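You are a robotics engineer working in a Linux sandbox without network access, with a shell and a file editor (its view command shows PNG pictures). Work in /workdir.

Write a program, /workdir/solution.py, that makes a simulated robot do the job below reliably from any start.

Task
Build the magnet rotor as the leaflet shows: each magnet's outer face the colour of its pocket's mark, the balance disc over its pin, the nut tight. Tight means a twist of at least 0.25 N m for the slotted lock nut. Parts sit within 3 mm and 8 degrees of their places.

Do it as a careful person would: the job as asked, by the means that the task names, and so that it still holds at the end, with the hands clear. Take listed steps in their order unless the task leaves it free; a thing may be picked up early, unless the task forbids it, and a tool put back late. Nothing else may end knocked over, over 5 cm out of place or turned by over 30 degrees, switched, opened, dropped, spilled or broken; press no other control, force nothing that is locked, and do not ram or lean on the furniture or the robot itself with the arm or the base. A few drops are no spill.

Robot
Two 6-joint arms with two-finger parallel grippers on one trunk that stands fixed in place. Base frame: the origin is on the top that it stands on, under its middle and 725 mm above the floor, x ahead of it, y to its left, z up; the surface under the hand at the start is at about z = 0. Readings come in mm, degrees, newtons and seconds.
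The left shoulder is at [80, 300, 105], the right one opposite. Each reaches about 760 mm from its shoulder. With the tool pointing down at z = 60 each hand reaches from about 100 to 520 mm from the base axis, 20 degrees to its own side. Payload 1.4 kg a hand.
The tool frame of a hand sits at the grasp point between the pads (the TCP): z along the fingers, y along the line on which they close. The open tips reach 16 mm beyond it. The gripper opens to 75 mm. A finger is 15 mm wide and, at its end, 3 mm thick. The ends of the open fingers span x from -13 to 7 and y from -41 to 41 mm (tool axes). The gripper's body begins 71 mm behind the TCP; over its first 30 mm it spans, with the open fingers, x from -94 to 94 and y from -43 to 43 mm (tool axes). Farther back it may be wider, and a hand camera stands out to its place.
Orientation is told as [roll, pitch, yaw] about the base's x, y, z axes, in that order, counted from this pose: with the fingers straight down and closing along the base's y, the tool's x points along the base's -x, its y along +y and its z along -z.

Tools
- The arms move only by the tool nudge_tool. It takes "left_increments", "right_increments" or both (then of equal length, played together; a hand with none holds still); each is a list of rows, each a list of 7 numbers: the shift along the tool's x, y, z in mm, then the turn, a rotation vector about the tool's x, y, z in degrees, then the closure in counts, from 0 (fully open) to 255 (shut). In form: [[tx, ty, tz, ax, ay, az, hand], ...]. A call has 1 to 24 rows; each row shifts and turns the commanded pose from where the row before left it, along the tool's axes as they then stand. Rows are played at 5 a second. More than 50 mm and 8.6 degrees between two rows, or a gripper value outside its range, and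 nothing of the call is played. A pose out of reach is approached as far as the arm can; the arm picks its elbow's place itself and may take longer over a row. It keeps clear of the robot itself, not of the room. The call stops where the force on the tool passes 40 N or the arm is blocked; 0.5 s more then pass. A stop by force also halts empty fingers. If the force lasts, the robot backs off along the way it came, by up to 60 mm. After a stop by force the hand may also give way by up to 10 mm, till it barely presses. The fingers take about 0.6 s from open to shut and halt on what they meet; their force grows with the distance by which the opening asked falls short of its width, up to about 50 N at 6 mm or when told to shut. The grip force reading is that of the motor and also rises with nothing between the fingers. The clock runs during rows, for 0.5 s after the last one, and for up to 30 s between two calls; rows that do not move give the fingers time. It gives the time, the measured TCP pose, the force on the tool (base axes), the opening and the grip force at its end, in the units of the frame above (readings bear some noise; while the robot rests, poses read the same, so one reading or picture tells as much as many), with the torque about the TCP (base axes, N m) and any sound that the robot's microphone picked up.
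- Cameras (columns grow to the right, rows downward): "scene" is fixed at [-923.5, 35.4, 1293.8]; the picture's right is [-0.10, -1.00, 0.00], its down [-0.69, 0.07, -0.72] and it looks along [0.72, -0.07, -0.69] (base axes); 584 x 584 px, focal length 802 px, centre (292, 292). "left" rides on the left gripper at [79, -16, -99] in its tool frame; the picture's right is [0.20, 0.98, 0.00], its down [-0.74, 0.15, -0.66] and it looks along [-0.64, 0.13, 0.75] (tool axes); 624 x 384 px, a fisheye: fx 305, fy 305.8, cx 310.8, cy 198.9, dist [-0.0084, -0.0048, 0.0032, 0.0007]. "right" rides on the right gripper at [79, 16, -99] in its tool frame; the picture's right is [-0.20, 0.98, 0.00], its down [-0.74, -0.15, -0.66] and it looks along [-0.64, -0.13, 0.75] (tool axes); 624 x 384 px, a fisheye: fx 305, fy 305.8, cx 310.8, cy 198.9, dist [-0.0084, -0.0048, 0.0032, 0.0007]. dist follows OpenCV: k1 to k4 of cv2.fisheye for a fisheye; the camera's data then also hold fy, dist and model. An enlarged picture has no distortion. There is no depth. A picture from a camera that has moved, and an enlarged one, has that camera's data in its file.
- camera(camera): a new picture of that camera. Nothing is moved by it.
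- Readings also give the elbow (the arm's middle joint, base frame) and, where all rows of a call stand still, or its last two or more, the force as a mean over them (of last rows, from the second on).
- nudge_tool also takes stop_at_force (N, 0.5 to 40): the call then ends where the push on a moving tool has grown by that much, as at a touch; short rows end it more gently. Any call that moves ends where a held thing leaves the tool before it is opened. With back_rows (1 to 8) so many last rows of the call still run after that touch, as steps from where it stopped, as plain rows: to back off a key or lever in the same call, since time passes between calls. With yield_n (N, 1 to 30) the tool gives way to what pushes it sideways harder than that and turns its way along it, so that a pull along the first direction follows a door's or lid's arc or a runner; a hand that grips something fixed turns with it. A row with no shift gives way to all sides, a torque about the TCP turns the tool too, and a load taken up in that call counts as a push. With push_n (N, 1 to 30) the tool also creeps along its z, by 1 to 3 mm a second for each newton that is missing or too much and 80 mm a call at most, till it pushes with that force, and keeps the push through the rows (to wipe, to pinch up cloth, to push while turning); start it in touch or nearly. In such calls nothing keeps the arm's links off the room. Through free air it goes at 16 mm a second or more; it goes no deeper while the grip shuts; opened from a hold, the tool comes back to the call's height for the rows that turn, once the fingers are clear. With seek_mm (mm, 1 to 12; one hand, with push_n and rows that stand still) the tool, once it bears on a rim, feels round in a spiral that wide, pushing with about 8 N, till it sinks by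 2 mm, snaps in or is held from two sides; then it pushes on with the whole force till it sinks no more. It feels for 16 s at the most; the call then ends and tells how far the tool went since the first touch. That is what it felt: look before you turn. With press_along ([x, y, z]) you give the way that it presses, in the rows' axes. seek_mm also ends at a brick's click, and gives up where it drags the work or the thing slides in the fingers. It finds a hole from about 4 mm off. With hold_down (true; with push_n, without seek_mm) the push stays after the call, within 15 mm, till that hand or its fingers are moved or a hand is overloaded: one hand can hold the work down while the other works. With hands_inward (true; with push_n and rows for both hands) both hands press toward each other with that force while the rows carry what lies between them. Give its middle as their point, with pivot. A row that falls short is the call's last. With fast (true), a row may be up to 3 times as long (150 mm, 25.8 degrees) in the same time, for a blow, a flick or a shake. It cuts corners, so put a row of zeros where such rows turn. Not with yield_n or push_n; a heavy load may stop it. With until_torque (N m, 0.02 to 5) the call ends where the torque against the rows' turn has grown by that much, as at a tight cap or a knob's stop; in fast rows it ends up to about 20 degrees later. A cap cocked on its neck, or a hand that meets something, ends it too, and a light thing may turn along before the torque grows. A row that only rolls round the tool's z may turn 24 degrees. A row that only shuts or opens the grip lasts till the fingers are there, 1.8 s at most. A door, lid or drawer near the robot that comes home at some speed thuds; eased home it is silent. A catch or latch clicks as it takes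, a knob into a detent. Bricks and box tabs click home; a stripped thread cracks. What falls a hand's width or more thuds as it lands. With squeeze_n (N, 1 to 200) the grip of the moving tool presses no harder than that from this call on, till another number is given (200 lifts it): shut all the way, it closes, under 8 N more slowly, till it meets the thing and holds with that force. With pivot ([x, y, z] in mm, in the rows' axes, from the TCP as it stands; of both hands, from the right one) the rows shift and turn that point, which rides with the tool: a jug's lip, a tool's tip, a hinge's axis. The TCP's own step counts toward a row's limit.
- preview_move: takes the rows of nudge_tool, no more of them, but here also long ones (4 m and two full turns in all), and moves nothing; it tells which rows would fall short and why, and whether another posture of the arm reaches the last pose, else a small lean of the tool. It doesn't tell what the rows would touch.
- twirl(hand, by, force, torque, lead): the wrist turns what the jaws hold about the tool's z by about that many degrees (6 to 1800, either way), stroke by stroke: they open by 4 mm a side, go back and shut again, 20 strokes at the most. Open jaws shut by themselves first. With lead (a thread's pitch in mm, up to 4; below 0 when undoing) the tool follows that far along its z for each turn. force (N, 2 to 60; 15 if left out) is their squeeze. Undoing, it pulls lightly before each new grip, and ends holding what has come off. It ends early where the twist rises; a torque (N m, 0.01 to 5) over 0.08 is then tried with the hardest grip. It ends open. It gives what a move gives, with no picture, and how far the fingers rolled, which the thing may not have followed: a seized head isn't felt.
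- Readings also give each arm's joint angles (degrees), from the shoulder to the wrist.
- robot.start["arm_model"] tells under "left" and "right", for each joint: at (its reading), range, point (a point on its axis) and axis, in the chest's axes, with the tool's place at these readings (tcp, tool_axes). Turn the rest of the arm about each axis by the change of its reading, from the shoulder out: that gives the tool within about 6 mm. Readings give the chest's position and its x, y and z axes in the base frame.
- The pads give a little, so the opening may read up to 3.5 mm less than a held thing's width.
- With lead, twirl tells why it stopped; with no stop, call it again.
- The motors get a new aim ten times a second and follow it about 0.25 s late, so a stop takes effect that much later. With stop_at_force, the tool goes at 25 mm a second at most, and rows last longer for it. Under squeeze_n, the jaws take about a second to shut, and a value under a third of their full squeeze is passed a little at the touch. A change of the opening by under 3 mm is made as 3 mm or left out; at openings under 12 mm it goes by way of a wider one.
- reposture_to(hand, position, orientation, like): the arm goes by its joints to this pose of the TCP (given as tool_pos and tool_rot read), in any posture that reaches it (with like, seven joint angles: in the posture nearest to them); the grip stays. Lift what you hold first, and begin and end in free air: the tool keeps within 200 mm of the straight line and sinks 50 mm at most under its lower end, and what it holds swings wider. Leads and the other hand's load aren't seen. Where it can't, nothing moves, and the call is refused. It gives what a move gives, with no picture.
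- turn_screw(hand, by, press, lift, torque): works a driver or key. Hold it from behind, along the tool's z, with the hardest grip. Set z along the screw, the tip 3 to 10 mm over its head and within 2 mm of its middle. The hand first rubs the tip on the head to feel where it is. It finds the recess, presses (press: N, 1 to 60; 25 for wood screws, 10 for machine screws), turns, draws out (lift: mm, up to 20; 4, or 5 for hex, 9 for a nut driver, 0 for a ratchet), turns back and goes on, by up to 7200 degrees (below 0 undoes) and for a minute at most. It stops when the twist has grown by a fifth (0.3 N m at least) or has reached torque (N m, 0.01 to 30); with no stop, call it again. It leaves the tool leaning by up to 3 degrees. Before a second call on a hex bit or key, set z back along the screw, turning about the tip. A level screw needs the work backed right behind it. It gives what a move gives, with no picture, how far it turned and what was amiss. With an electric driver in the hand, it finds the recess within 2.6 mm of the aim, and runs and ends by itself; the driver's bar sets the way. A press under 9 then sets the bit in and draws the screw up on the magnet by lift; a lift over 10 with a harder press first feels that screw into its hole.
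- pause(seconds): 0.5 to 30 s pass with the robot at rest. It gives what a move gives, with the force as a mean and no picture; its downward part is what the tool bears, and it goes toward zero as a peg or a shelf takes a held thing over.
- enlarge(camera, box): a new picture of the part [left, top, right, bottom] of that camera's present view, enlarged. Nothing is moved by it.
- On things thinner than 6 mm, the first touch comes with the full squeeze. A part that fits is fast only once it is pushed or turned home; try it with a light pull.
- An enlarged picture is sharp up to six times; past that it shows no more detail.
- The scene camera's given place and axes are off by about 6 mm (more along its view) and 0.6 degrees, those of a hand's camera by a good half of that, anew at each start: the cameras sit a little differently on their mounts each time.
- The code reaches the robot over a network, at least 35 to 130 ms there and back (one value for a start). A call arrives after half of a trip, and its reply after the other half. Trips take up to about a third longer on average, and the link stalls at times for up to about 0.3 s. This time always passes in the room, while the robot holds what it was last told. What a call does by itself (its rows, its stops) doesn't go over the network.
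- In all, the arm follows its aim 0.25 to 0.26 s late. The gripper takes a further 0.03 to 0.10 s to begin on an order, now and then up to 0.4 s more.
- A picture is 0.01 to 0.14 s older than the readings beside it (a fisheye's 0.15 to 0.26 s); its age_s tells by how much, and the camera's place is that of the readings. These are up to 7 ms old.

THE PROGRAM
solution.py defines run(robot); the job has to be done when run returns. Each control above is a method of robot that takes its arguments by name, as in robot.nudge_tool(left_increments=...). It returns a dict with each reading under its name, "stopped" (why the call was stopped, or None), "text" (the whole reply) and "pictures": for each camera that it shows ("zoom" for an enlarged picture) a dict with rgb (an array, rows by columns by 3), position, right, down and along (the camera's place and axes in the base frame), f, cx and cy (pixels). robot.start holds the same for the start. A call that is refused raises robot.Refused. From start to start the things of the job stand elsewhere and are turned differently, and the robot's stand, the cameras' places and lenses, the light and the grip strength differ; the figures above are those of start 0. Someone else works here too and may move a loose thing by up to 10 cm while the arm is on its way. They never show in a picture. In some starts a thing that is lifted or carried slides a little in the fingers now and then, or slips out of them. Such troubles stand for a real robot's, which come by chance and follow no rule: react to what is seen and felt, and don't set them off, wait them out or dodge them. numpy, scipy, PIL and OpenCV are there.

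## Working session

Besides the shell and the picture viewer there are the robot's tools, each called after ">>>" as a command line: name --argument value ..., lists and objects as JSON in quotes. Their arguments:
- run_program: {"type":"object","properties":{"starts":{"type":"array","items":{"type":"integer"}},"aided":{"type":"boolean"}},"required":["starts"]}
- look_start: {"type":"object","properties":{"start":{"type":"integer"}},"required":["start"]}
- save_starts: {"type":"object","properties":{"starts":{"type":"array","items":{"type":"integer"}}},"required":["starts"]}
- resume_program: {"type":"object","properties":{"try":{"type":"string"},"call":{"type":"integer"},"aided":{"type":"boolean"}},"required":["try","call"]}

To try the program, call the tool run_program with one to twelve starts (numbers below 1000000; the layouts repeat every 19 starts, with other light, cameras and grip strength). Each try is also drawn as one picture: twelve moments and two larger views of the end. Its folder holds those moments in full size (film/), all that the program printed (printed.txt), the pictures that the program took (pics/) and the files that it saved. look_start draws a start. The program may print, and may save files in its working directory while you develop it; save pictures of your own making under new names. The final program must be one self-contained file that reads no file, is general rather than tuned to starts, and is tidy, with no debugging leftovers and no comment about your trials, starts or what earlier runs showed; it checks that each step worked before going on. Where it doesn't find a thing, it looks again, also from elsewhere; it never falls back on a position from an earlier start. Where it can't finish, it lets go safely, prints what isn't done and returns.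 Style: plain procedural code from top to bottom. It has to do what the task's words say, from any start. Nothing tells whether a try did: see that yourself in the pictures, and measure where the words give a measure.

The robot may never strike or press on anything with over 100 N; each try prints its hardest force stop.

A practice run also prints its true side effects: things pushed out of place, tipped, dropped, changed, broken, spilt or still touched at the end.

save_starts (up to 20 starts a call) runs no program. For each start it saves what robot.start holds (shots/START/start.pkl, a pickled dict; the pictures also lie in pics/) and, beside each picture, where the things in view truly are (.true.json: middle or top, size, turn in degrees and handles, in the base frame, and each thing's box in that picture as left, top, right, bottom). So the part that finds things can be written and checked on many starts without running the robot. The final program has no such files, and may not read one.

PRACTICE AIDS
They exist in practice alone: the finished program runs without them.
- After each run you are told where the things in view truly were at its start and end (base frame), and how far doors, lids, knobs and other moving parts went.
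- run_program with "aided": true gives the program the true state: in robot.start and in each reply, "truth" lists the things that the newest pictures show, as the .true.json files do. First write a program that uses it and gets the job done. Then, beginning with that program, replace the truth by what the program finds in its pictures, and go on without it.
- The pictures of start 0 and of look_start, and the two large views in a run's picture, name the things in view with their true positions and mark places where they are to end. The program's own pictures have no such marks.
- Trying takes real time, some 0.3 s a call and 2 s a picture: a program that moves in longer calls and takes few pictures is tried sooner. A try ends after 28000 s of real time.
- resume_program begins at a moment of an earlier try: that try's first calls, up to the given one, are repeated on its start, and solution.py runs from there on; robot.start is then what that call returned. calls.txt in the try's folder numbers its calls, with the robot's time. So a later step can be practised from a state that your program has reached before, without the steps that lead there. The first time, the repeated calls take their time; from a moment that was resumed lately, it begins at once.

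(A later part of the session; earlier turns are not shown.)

View /workdir/tmp/m.png

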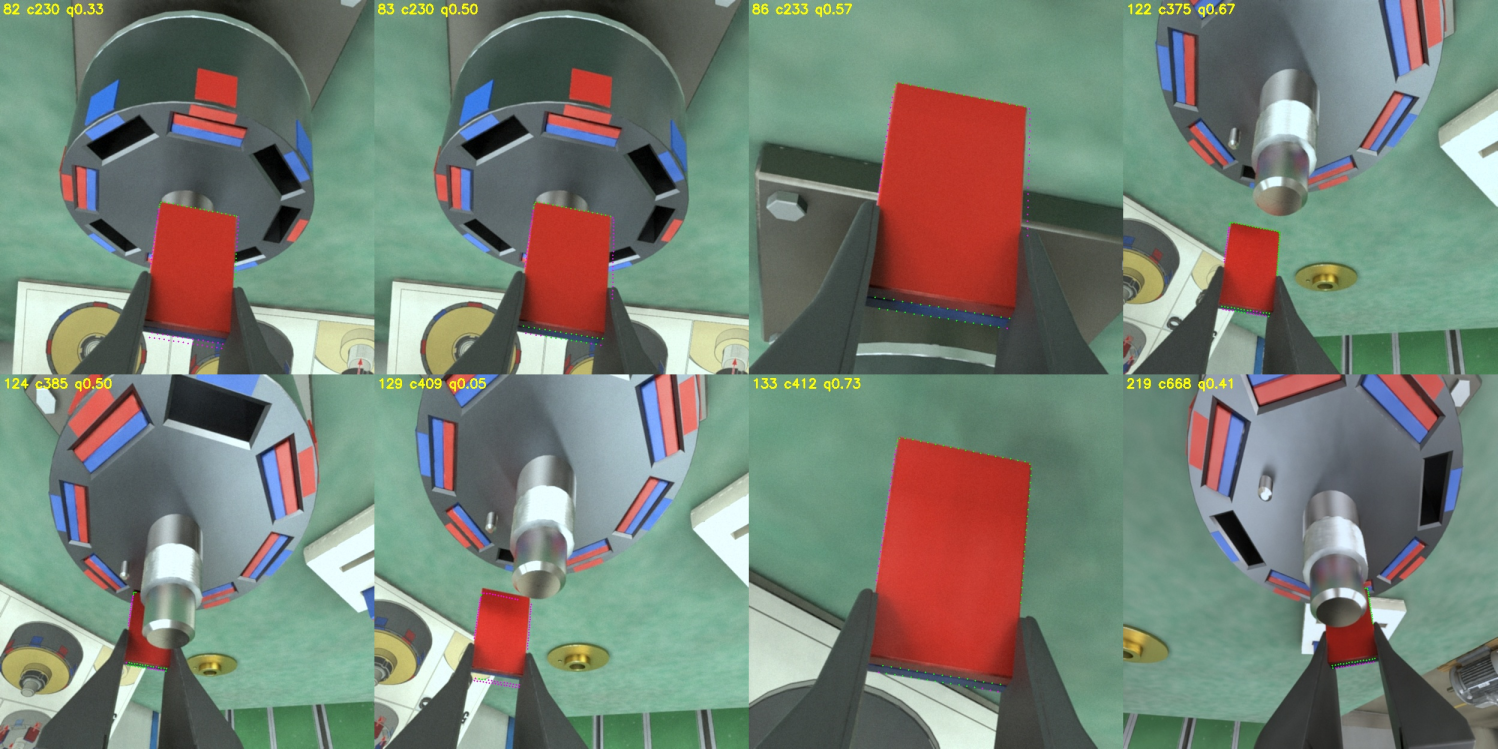

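```bash
cd /workdir && ls && wc -l parts/*.py && cat parts/p1_geom.py parts/p2_motion.py
```

```text
build.py
bundle.py
chk.py
dev.py
e1.py
e2.py
e3.py
e4.py
e5.py
e6.py
ebase.py
ed.py
exp.py
explib.py
kin0.py
lg.sh
lst.py
lst2.py
meas.py
mont.py
off.py
parts
parts_v1
pics
reach.py
runs
shots
solution.py
start0
t1.py
t10.py
t11.py
t12.py
t13.py
t14.py
t15.py
t16.py
t17.py
t18.py
t19.py
t2.py
t20.py
t21.py
t3.py
t4.py
t5.py
t6.py
t7.py
t8.py
t9.py
tmp
vis0.py
  203 parts/p1_geom.py
  239 parts/p2_motion.py
  165 parts/p3_models.py
  374 parts/p4_vision.py
  275 parts/p5_search.py
  288 parts/p6_handling.py
  226 parts/p7_job.py
 1770 total
"""Builds the magnet rotor: red-marked pockets, blue-marked pockets, balance disc, lock nut.

Lengths are in mm and angles in degrees. A pose is a 4 x 4 matrix in the base frame.
The arms' readings are only roughly true, so every part is measured with the hand's own
camera, by fitting its edges, right before it is gripped or set down.
"""
import itertools

import cv2
import numpy as np
from numpy.linalg import inv, norm
from scipy.optimize import least_squares, linear_sum_assignment
from scipy.spatial import ConvexHull
from scipy.spatial.transform import Rotation

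# The robot.
DOWN = np.diag([-1.0, 1.0, -1.0])            # tool axes with the fingers straight down
SHOULDER = np.array([20.0, 0.0, 105.0])      # from the foot of an arm
UPPER_ARM = np.array([0.0, 0.0, 264.0])
FOREARM = np.array([245.0, 0.0, 60.0])
WRIST_DROP = np.array([0.0, 0.0, -74.0])
WRIST = np.array([-44.0, 0.0, -166.3])       # where the last two axes meet, in the tool frame
LOW = np.array([-140.0, -86.0, 16.0, -87.0, -85.0, -116.0])
HIGH = np.array([140.0, 116.0, 172.0, 87.0, 85.0, 116.0])
FRICTION = np.array([0.2, 0.5, 0.65, 0.5, 0.65, 0.35])   # degrees by which a joint trails its command
TUCKED = np.array([0.0, -35.0, 100.0, 82.0, 0.0, 0.0])
PARKED = np.array([0.0, -25.0, 75.0, 84.0, 0.0, 0.0])    # the hand is above everything
OPEN = 75.0
HOVER = 45.0
TIP_CORNERS = np.array([[6.5, 0.0, 16.0], [-5.0, 0.0, 16.0]])
FINGER = [(5, 1.5, 14, 2), (-3.5, 1.5, 14, 2), (4, 2.3, 5, 3.5), (-10, 2.3, 5, 3.5), (2.5, 3.5, -7, 5),
          (-19, 3.5, -7, 5), (0, 7, -22, 8), (-15, 7, -22, 8), (-29, 7, -22, 8), (-4, 12, -40, 13),
          (-24, 12, -40, 13), (-46, 10, -40, 13), (-6, 15, -58, 18), (-35, 15, -58, 18), (-62, 10, -55, 16),
          (-85, 10, -55, 16)]                # spheres: x, distance outside the pad, z, radius
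PALM = [[-22, -24, -82, 24], [-22, 24, -82, 24], [-74, -24, -82, 24], [-74, 24, -82, 24], [-44, 0, -120, 42]]
LINK_RADIUS = 48.0
POLE = [(58, 55), (45, 120), (32, 900)]      # radius and top of the trunk's foot, clamp and tube

# The parts. Each has its frame in the middle of its underside, the core in that of its top face.
CORE_TOP = 99.0
SHAFT_TOP = 52.0                             # above the core's top, as are the next three
NUT_CATCH = 24.0                             # where the thread takes hold of the nut
PIN_TOP = 10.0
HUB_TOP = 18.0
POCKET_RADIUS = 44.0
PIN_RADIUS = 29.0
MAGNET = np.array([8.0, 26.0, 45.0])         # the red face looks along +x
HOLDER_TOP = 19.0
SLOT_FLOOR = 4.5
PLATE_TOP = 5.0
NUT_HEIGHT = 13.0
PITCH = 1.5
RELEASE_DEPTH = 22.0                         # from this deep in its pocket a magnet slides home


class Record:
    """A plain bundle of named values."""

    def __init__(self, **values):
        vars(self).update(values)


class Trouble(Exception):
    """An attempt that has failed."""


# ---------------------------------------------------------------- geometry

def turn(axis, degrees):
    """Rotation matrices about x, y or z (axis 0, 1 or 2)."""
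    angle = np.radians(degrees)
    i, j = (axis + 1) % 3, (axis + 2) % 3
    R = np.zeros(np.shape(angle) + (3, 3))
    R[..., axis, axis] = 1
    R[..., i, i] = R[..., j, j] = np.cos(angle)
    R[..., j, i] = np.sin(angle)
    R[..., i, j] = -np.sin(angle)
    return R


def frame(position=(0, 0, 0), R=np.eye(3)):
    T = np.zeros(np.shape(R)[:-2] + (4, 4))
    T[..., :3, :3], T[..., :3, 3], T[..., 3, 3] = R, position, 1
    return T


def flat(position, yaw=0.0):
    return frame(position, turn(2, yaw))


def carry(T, points):
    return np.asarray(points) @ T[:3, :3].T + T[:3, 3]


def shifted(T, by):
    return frame(T[..., :3, 3] + by, T[..., :3, :3])


def raised(T, height):
    return shifted(T, [0, 0, height])


def spun(T, point, yaw):
    """T turned about the upright through one of its points."""
    pivot = carry(T, point)
    return flat(pivot, yaw) @ frame(-pivot) @ T


def step_pose(step):
    """The pose for a shift and a rotation vector, six numbers in all."""
    return frame(step[:3], Rotation.from_rotvec(step[3:], degrees=True).as_matrix())


def step_between(A, B):
    """The shift and the rotation vector that lead from A to B, in A's axes."""
    D = inv(A) @ B
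    return np.r_[D[:3, 3], Rotation.from_matrix(D[:3, :3]).as_rotvec(degrees=True)]


def blend(A, B, share):
    return A @ step_pose(share * step_between(A, B))


def heading(vector):
    return np.degrees(np.arctan2(vector[1], vector[0]))


def wrap(degrees):
    return (degrees + 180) % 360 - 180


def angle_between(a, b):
    return np.degrees(np.arccos(np.clip(a @ b / norm(a) / norm(b), -1, 1)))


def apart(a, b):
    """Distance on the bench between two points or poses."""
    a, b = (p[:2, 3] if np.ndim(p) == 2 else np.asarray(p)[:2] for p in (a, b))
    return norm(a - b)


def ring(radius, z, count, start=0.0):
    angle = np.radians(start + np.arange(count) * 360 / count)
    return np.column_stack([radius * np.cos(angle), radius * np.sin(angle), np.full(count, float(z))])


def leaning(yaw, lean):
    """Tool axes with the fingers pointing down and, by the lean, towards the yaw."""
    return turn(2, yaw) @ turn(1, -lean) @ DOWN


# ---------------------------------------------------------------- kinematics

def links(arm, q):
    """Elbow, end of the forearm and tool pose for one set of joint angles or for many."""
    q = np.moveaxis(np.asarray(q, float), -1, 0)
    swing = turn(2, q[0])
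    pitch = swing @ turn(1, q[1] + q[2] + q[3] - 180)
    elbow = arm.foot + swing @ SHOULDER + swing @ turn(1, q[1]) @ UPPER_ARM
    forearm_end = elbow + swing @ turn(1, q[1] + q[2] - 90) @ FOREARM
    R = pitch @ turn(0, q[4]) @ turn(2, q[5]) @ DOWN
    return elbow, forearm_end, frame(forearm_end + pitch @ WRIST_DROP - R @ WRIST, R)


def joints(arm, T):
    """Joint angles for one tool pose or for many; out of reach the elbow comes out straight."""
    wrist = T[..., :3, 3] + T[..., :3, :3] @ WRIST - arm.foot
    swing = np.arctan2(wrist[..., 1], wrist[..., 0])
    M = turn(2, -np.degrees(swing)) @ T[..., :3, :3] @ DOWN
    pitch = np.arctan2(M[..., 0, 2], M[..., 2, 2])
    out = np.hypot(wrist[..., 0], wrist[..., 1]) - SHOULDER[0] - WRIST_DROP[2] * np.sin(pitch)
    up = wrist[..., 2] - SHOULDER[2] - WRIST_DROP[2] * np.cos(pitch)
    a, b, span = norm(UPPER_ARM), norm(FOREARM), np.hypot(out, up)
    shoulder = np.arctan2(out, up) - np.arccos(np.clip((span**2 + a**2 - b**2) / (2 * span * a), -1, 1))
    elbow = np.arccos(np.clip((span**2 - a**2 - b**2) / (2 * a * b), -1, 1)) + np.arctan2(FOREARM[2], FOREARM[0])
    return np.degrees(np.stack([swing, shoulder, elbow, pitch + np.pi - shoulder - elbow,
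                                -np.arcsin(np.clip(M[..., 1, 2], -1, 1)),
                                np.arctan2(M[..., 1, 0], M[..., 1, 1])], -1))


def true_pose(arm, q, errors=None):
    """Where the tool truly is at these readings of the joints."""
    errors = arm.errors if errors is None else errors
    return links(arm, q + errors[:6])[2] @ frame(errors[6:])


def joints_for(arm, T):
    """The readings of the joints at which the tool truly is at T."""
    return joints(arm, T @ frame(-arm.errors[6:])) - arm.errors[:6]


def tool(arm):
    return true_pose(arm, joints(arm, arm.reading))


def slack(arm, poses):
    """Degrees left to the nearest joint limit; below zero where a pose is out of reach."""
    T = np.asarray(poses) @ frame(-arm.errors[6:])
    q = joints(arm, T)
    read = q - arm.errors[:6]
    bend = (np.minimum(q, read)[..., 2] - 24) / 3
    return np.minimum(np.minimum(read - LOW, HIGH - read).min(-1), bend)



# ---------------------------------------------------------------- clearance

def hand_spheres(arm, opening):
    """Spheres that fill the hand, as x, y, z and radius in the tool frame."""
    fingers = [[x, side * (opening / 2 + out), z, radius] for x, out, z, radius in FINGER for side in (-1, 1)]
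    camera = [[79, arm.mount[1, 3], -99, 18], [45, 0.7 * arm.mount[1, 3], -105, 12], [15, 0, -110, 14]]
    return np.array(fingers + camera + PALM, float)


def link_spheres(arm, q):
    """Centres of spheres of LINK_RADIUS along the links, and the tool poses."""
    elbow, forearm_end, T = links(arm, q)
    shoulder = arm.foot + turn(2, q[..., 0]) @ SHOULDER
    wrist = T[..., :3, 3] + T[..., :3, :3] @ WRIST
    outward = (turn(2, q[..., 0]) @ turn(1, q[..., 1:4].sum(-1) - 180))[..., 0]
    centres = [shoulder + s * (elbow - shoulder) for s in (0.4, 0.7, 1.0)]
    centres += [elbow + s * (forearm_end - elbow) for s in (0.25, 0.5, 0.75, 1.0)]
    return np.stack(centres + [wrist, wrist + 60 * outward], -2), T


def blocks_of(thing):
    """Upright rounded boxes round a thing: x, y, yaw, half sizes, corner radius, bottom, top."""
    T = thing.pose
    if T[2, 2] < 0.98:
        top = carry(T, thing.kind.hull)[:, 2].max()
        return [[*carry(T, thing.kind.middle)[:2], 0, 0, 0, thing.kind.radius, -50, top]]
    return [[*carry(T, [x, y, 0])[:2], heading(T[:3, 0]), half_x, half_y, radius, -50, T[2, 3] + top]
            for x, y, half_x, half_y, radius, top in thing.kind.blocks]


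def obstacles(cell, arm, spare):
    """Blocks round all that an arm may hit; the other arm is parked whenever this one moves."""
    other = cell.arms[arm is cell.arms[0]]
    centres, T = link_spheres(other, PARKED)
    spheres = [(centre, LINK_RADIUS) for centre in centres]
    spheres += [(centre, 70) for centre in carry(T, [[-20, 0, -30], [-50, 0, -90], [50, 0, -99]])]
    rows = [[x, y, 0, 0, 0, radius, z - radius, z + radius] for (x, y, z), radius in spheres]
    rows += [[0, 0, 0, 0, 0, radius, -50, top] for radius, top in POLE]
    rows += [[*other.foot[:2], 0, 0, 0, 60, -50, 200]]
    for thing in cell.things:
        if thing is not spare and thing is not arm.load:
            rows += blocks_of(thing)
    return rows


def gaps(points, blocks):
    """Distance from each point to the nearest block or to the bench."""
    x, y, z = np.moveaxis(np.asarray(points, np.float32), -1, 0)
    least = z.copy()
    for bx, by, yaw, half_x, half_y, radius, bottom, top in np.array(blocks, np.float32):
        cos, sin = np.cos(np.radians(yaw)), np.sin(np.radians(yaw))
        u, v = abs((x - bx) * cos + (y - by) * sin) - half_x, abs((y - by) * cos - (x - bx) * sin) - half_y
        side = np.hypot(u.clip(0), v.clip(0)) + np.maximum(u, v).clip(max=0) - radius
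        level = np.maximum(z - top, bottom - z)
        least = np.minimum(least, np.hypot(side.clip(0), level.clip(0)) + np.maximum(side, level).clip(max=0))
    return least


def clearance(cell, arm, q, opening, spare=None, fine=False):
    """The smallest gap round the arm at each set of true joint angles.

    Fine work brings the fingertips close to things on purpose, so there their gaps count for more.
    """
    blocks = obstacles(cell, arm, spare)
    centres, T = link_spheres(arm, q)
    spheres = hand_spheres(arm, opening)
    if arm.load is not None and not fine:
        points = carry(arm.hold, arm.load.kind.hull)
        spheres = np.vstack([spheres, np.column_stack([points, np.zeros(len(points))])])
    points = np.einsum("nij,sj->nsi", T[:, :3, :3], spheres[:, :3]) + T[:, None, :3, 3]
    hand = gaps(points, blocks + [[*arm.foot[:2], 0, 0, 0, 55, -50, 250]]) - spheres[:, 3]
    if fine:
        hand *= np.clip(25 / spheres[:, 3], 1, 10)
    return np.minimum(hand.min(1), gaps(centres, blocks).min(1) - LINK_RADIUS)


def comfort(cell, arm, poses, opening, rise=0.0, spare=None):
    """How easily the arm works at each tool pose and above it; below zero where it cannot."""
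    score = np.minimum(4 * np.minimum(slack(arm, poses), slack(arm, raised(poses, rise))) - 8, 25)
    for height in {0.0, rise}:
        fit = score > 0
        if fit.any():
            q = joints(arm, raised(poses[fit], height))
            score[fit] = np.minimum(score[fit], clearance(cell, arm, q, opening, spare, fine=True))
    return score


def within_reach(cell, arm, T):
    q = joints(arm, T[None])
    return slack(arm, T) > 0 and clearance(cell, arm, q, arm.width, fine=True)[0] > -2


# ---------------------------------------------------------------- moving

def listen(cell, reply):
    for arm in cell.arms:
        roll, pitch, yaw = reply[arm.name + "_tool_rot"]
        arm.reading = frame(reply[arm.name + "_tool_pos"], turn(2, yaw) @ turn(1, pitch) @ turn(0, roll) @ DOWN)
        arm.width = reply[arm.name + "_width"]
        arm.moment = np.array(reply[arm.name + "_moment"])


def play(cell, arm, path, rest=0, **options):
    """Command these sets of joint readings, one a row. Tells whether the arm got through them."""
    poses = list(links(arm, np.reshape(path, (-1, 6)))[2])
    poses += [poses[-1] if poses else arm.command] * rest
    closure = int(round(255 * (1 - arm.opening / OPEN)))
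    for first in range(0, len(poses), 24):
        batch = [arm.command] + poses[first:first + 24]
        rows = [[*step_between(A, B).tolist(), closure] for A, B in zip(batch, batch[1:])]
        reply = cell.robot.nudge_tool(**{arm.name + "_increments": rows}, **options)
        listen(cell, reply)
        cut_short = bool(reply["stopped"]) or "out of reach" in reply["text"]
        arm.command = arm.reading if cut_short else batch[-1]
        if arm.load is not None and arm.width < arm.grasp.width - 5:
            lose_load(cell, arm)
        if cut_short:
            return False
    return True


def lose_load(cell, arm):
    thing, arm.load, arm.sag = arm.load, None, arm.bare_sag
    mislay(cell, thing, tool(arm) @ arm.hold)
    raise Trouble(f"the {thing.kind.name} slipped out of the fingers")


def mislay(cell, thing, T):
    """Put a thing, last known to be near T, on the list of those to look for."""
    cell.things = [other for other in cell.things if thing not in (other, other.holder)]
    thing.pose, thing.holder, thing.sighting = T, None, None
    cell.missing.append(thing)


def paced(arm, corners, millimetres, degrees):
    """Joint angles along the straight lines between these, spaced by the tool's travel."""
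    path = []
    for a, b in zip(corners, corners[1:]):
        T = links(arm, np.linspace(a, b, 13))[2]
        steps = np.array([step_between(A, B) for A, B in zip(T, T[1:])])
        count = 12 * max(norm(steps[:, :3], axis=1).max() / millimetres, norm(steps[:, 3:], axis=1).max() / degrees)
        path += list(np.linspace(a, b, int(np.ceil(count)) + 1)[1:])
    return np.reshape(path, (-1, 6))


def swing(cell, arm, corners, millimetres=35.0, degrees=8.0, rest=1, **options):
    """Move by the joints through these readings."""
    aims, last = [joints(arm, arm.command)], joints(arm, arm.reading)
    for q in corners:
        lag = np.where(abs(q - last) > 0.15, FRICTION * np.sign(q - last), arm.lag)
        if (lag != arm.lag).any():
            aims.append(last + arm.sag + lag + 0.1 * (q - last))
        aims.append(q + arm.sag + lag)
        last, arm.lag = q, lag
    return play(cell, arm, paced(arm, aims, millimetres, degrees), rest, **options)


def glide(cell, arm, T, millimetres=10.0, rest=0, **options):
    """Move straight to a true tool pose."""
    start = tool(arm)
    shares = np.linspace(0, 1, 2 + int(norm(T[:3, 3] - start[:3, 3]) / 25))[1:]
    return swing(cell, arm, [joints_for(arm, blend(start, T, s)) for s in shares], millimetres, 5.0, rest, **options)


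def float_to(cell, arm, T, millimetres=10.0):
    """Glide through free air, learn from the miss how the arm sags, and make up for it."""
    goal = joints_for(arm, T)
    for _ in range(3):
        moving = abs(goal - joints(arm, arm.reading)) > 0.6
        glide(cell, arm, T, millimetres, rest=1)
        short = goal - joints(arm, arm.reading)
        say('float', step_between(T, tool(arm)), short * 10, moving * 1)
        if apart(T, tool(arm)) < 2.5 and abs(T[2, 3] - tool(arm)[2, 3]) < 2.5:
            return
        arm.sag += 0.8 * short.clip(-2.5, 2.5) * moving


def settle(cell, arm, T, tolerance, point=(0, 0, 0), tries=6):
    """Work against the joints' friction until a point of the tool frame lies where it would at T."""
    goal = joints_for(arm, T)
    for _ in range(tries):
        miss = (carry(T, point) - carry(tool(arm), point)) * [1, 1, 0.7]
        if norm(miss) < tolerance and norm(step_between(tool(arm), T)[3:]) < 1.5:
            return True
        short = goal - joints(arm, arm.reading)
        pull = np.sign(short) * (joints(arm, arm.command) - joints(arm, arm.reading) - arm.sag)
        pull = np.where(abs(short) > 0.1, np.clip(pull, 0.6 * FRICTION, 3 * FRICTION), pull)
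        arm.lag = np.sign(short) * pull
        play(cell, arm, [goal + arm.sag + arm.lag], rest=1)
    return False


def route(cell, arm, goal):
    """Joint readings through which the arm gets to the goal: as low a way as stays well clear."""
    start = joints(arm, arm.reading)
    wanted = min(25.0, clearance(cell, arm, np.array([start, goal]) + arm.errors[:6], arm.opening).min() - 1)
    ways = []
    for first, second in sorted(itertools.product((0, 0.08, 0.2, 0.4, 0.7, 1), repeat=2), key=sum):
        corners = [q + share * np.r_[0, (PARKED - q)[1:5], 0] for q, share in ((start, first), (goal, second))] + [goal]
        path = np.vstack([np.linspace(a, b, 2 + int(abs(b - a).max())) for a, b in zip([start] + corners, corners)])
        gap = clearance(cell, arm, path + arm.errors[:6], arm.opening)
        if gap.min() >= wanted and (gap < 25).sum() <= 8:
            return corners
        ways.append((gap.min() < min(wanted, 5), (25 - gap).clip(0).sum(), corners))
    blocked, _, corners = min(ways, key=lambda way: way[:2])
    if blocked:
        raise Trouble(f"the {arm.name} arm finds no clear way")
    return corners


def travel(cell, arm, goal, opening=None):
    """Go through free air to these joint readings, and learn by how much the arm sags there."""
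    if goal is not PARKED:
        park(cell, cell.arms[arm is cell.arms[0]])
    arm.opening = arm.opening if opening is None else opening
    for _ in range(2):
        through = swing(cell, arm, route(cell, arm, goal), 35.0 if arm.load is None else 28.0, rest=2)
        trail = joints(arm, arm.command) - joints(arm, arm.reading) - arm.sag
        say('travel', arm.name, goal, trail / FRICTION, arm.sag * 10)
        if not through or abs(trail).max() > 8:
            arm.command = arm.reading
            raise Trouble(f"the {arm.name} arm was stopped on its way")
        arm.lag = np.where(abs(trail) > 0.5 * FRICTION, FRICTION * np.sign(trail), arm.lag)
        excess = trail - trail.clip(-1.3 * FRICTION, 1.3 * FRICTION)
        arm.sag += excess
        if abs(excess).max() < 1:
            return


def set_opening(cell, arm, opening, **options):
    arm.opening = min(opening, OPEN)
    play(cell, arm, [], rest=3, **options)


def park(cell, arm):
    if abs(joints(arm, arm.reading) - PARKED).max() > 5:
        travel(cell, arm, PARKED)
```

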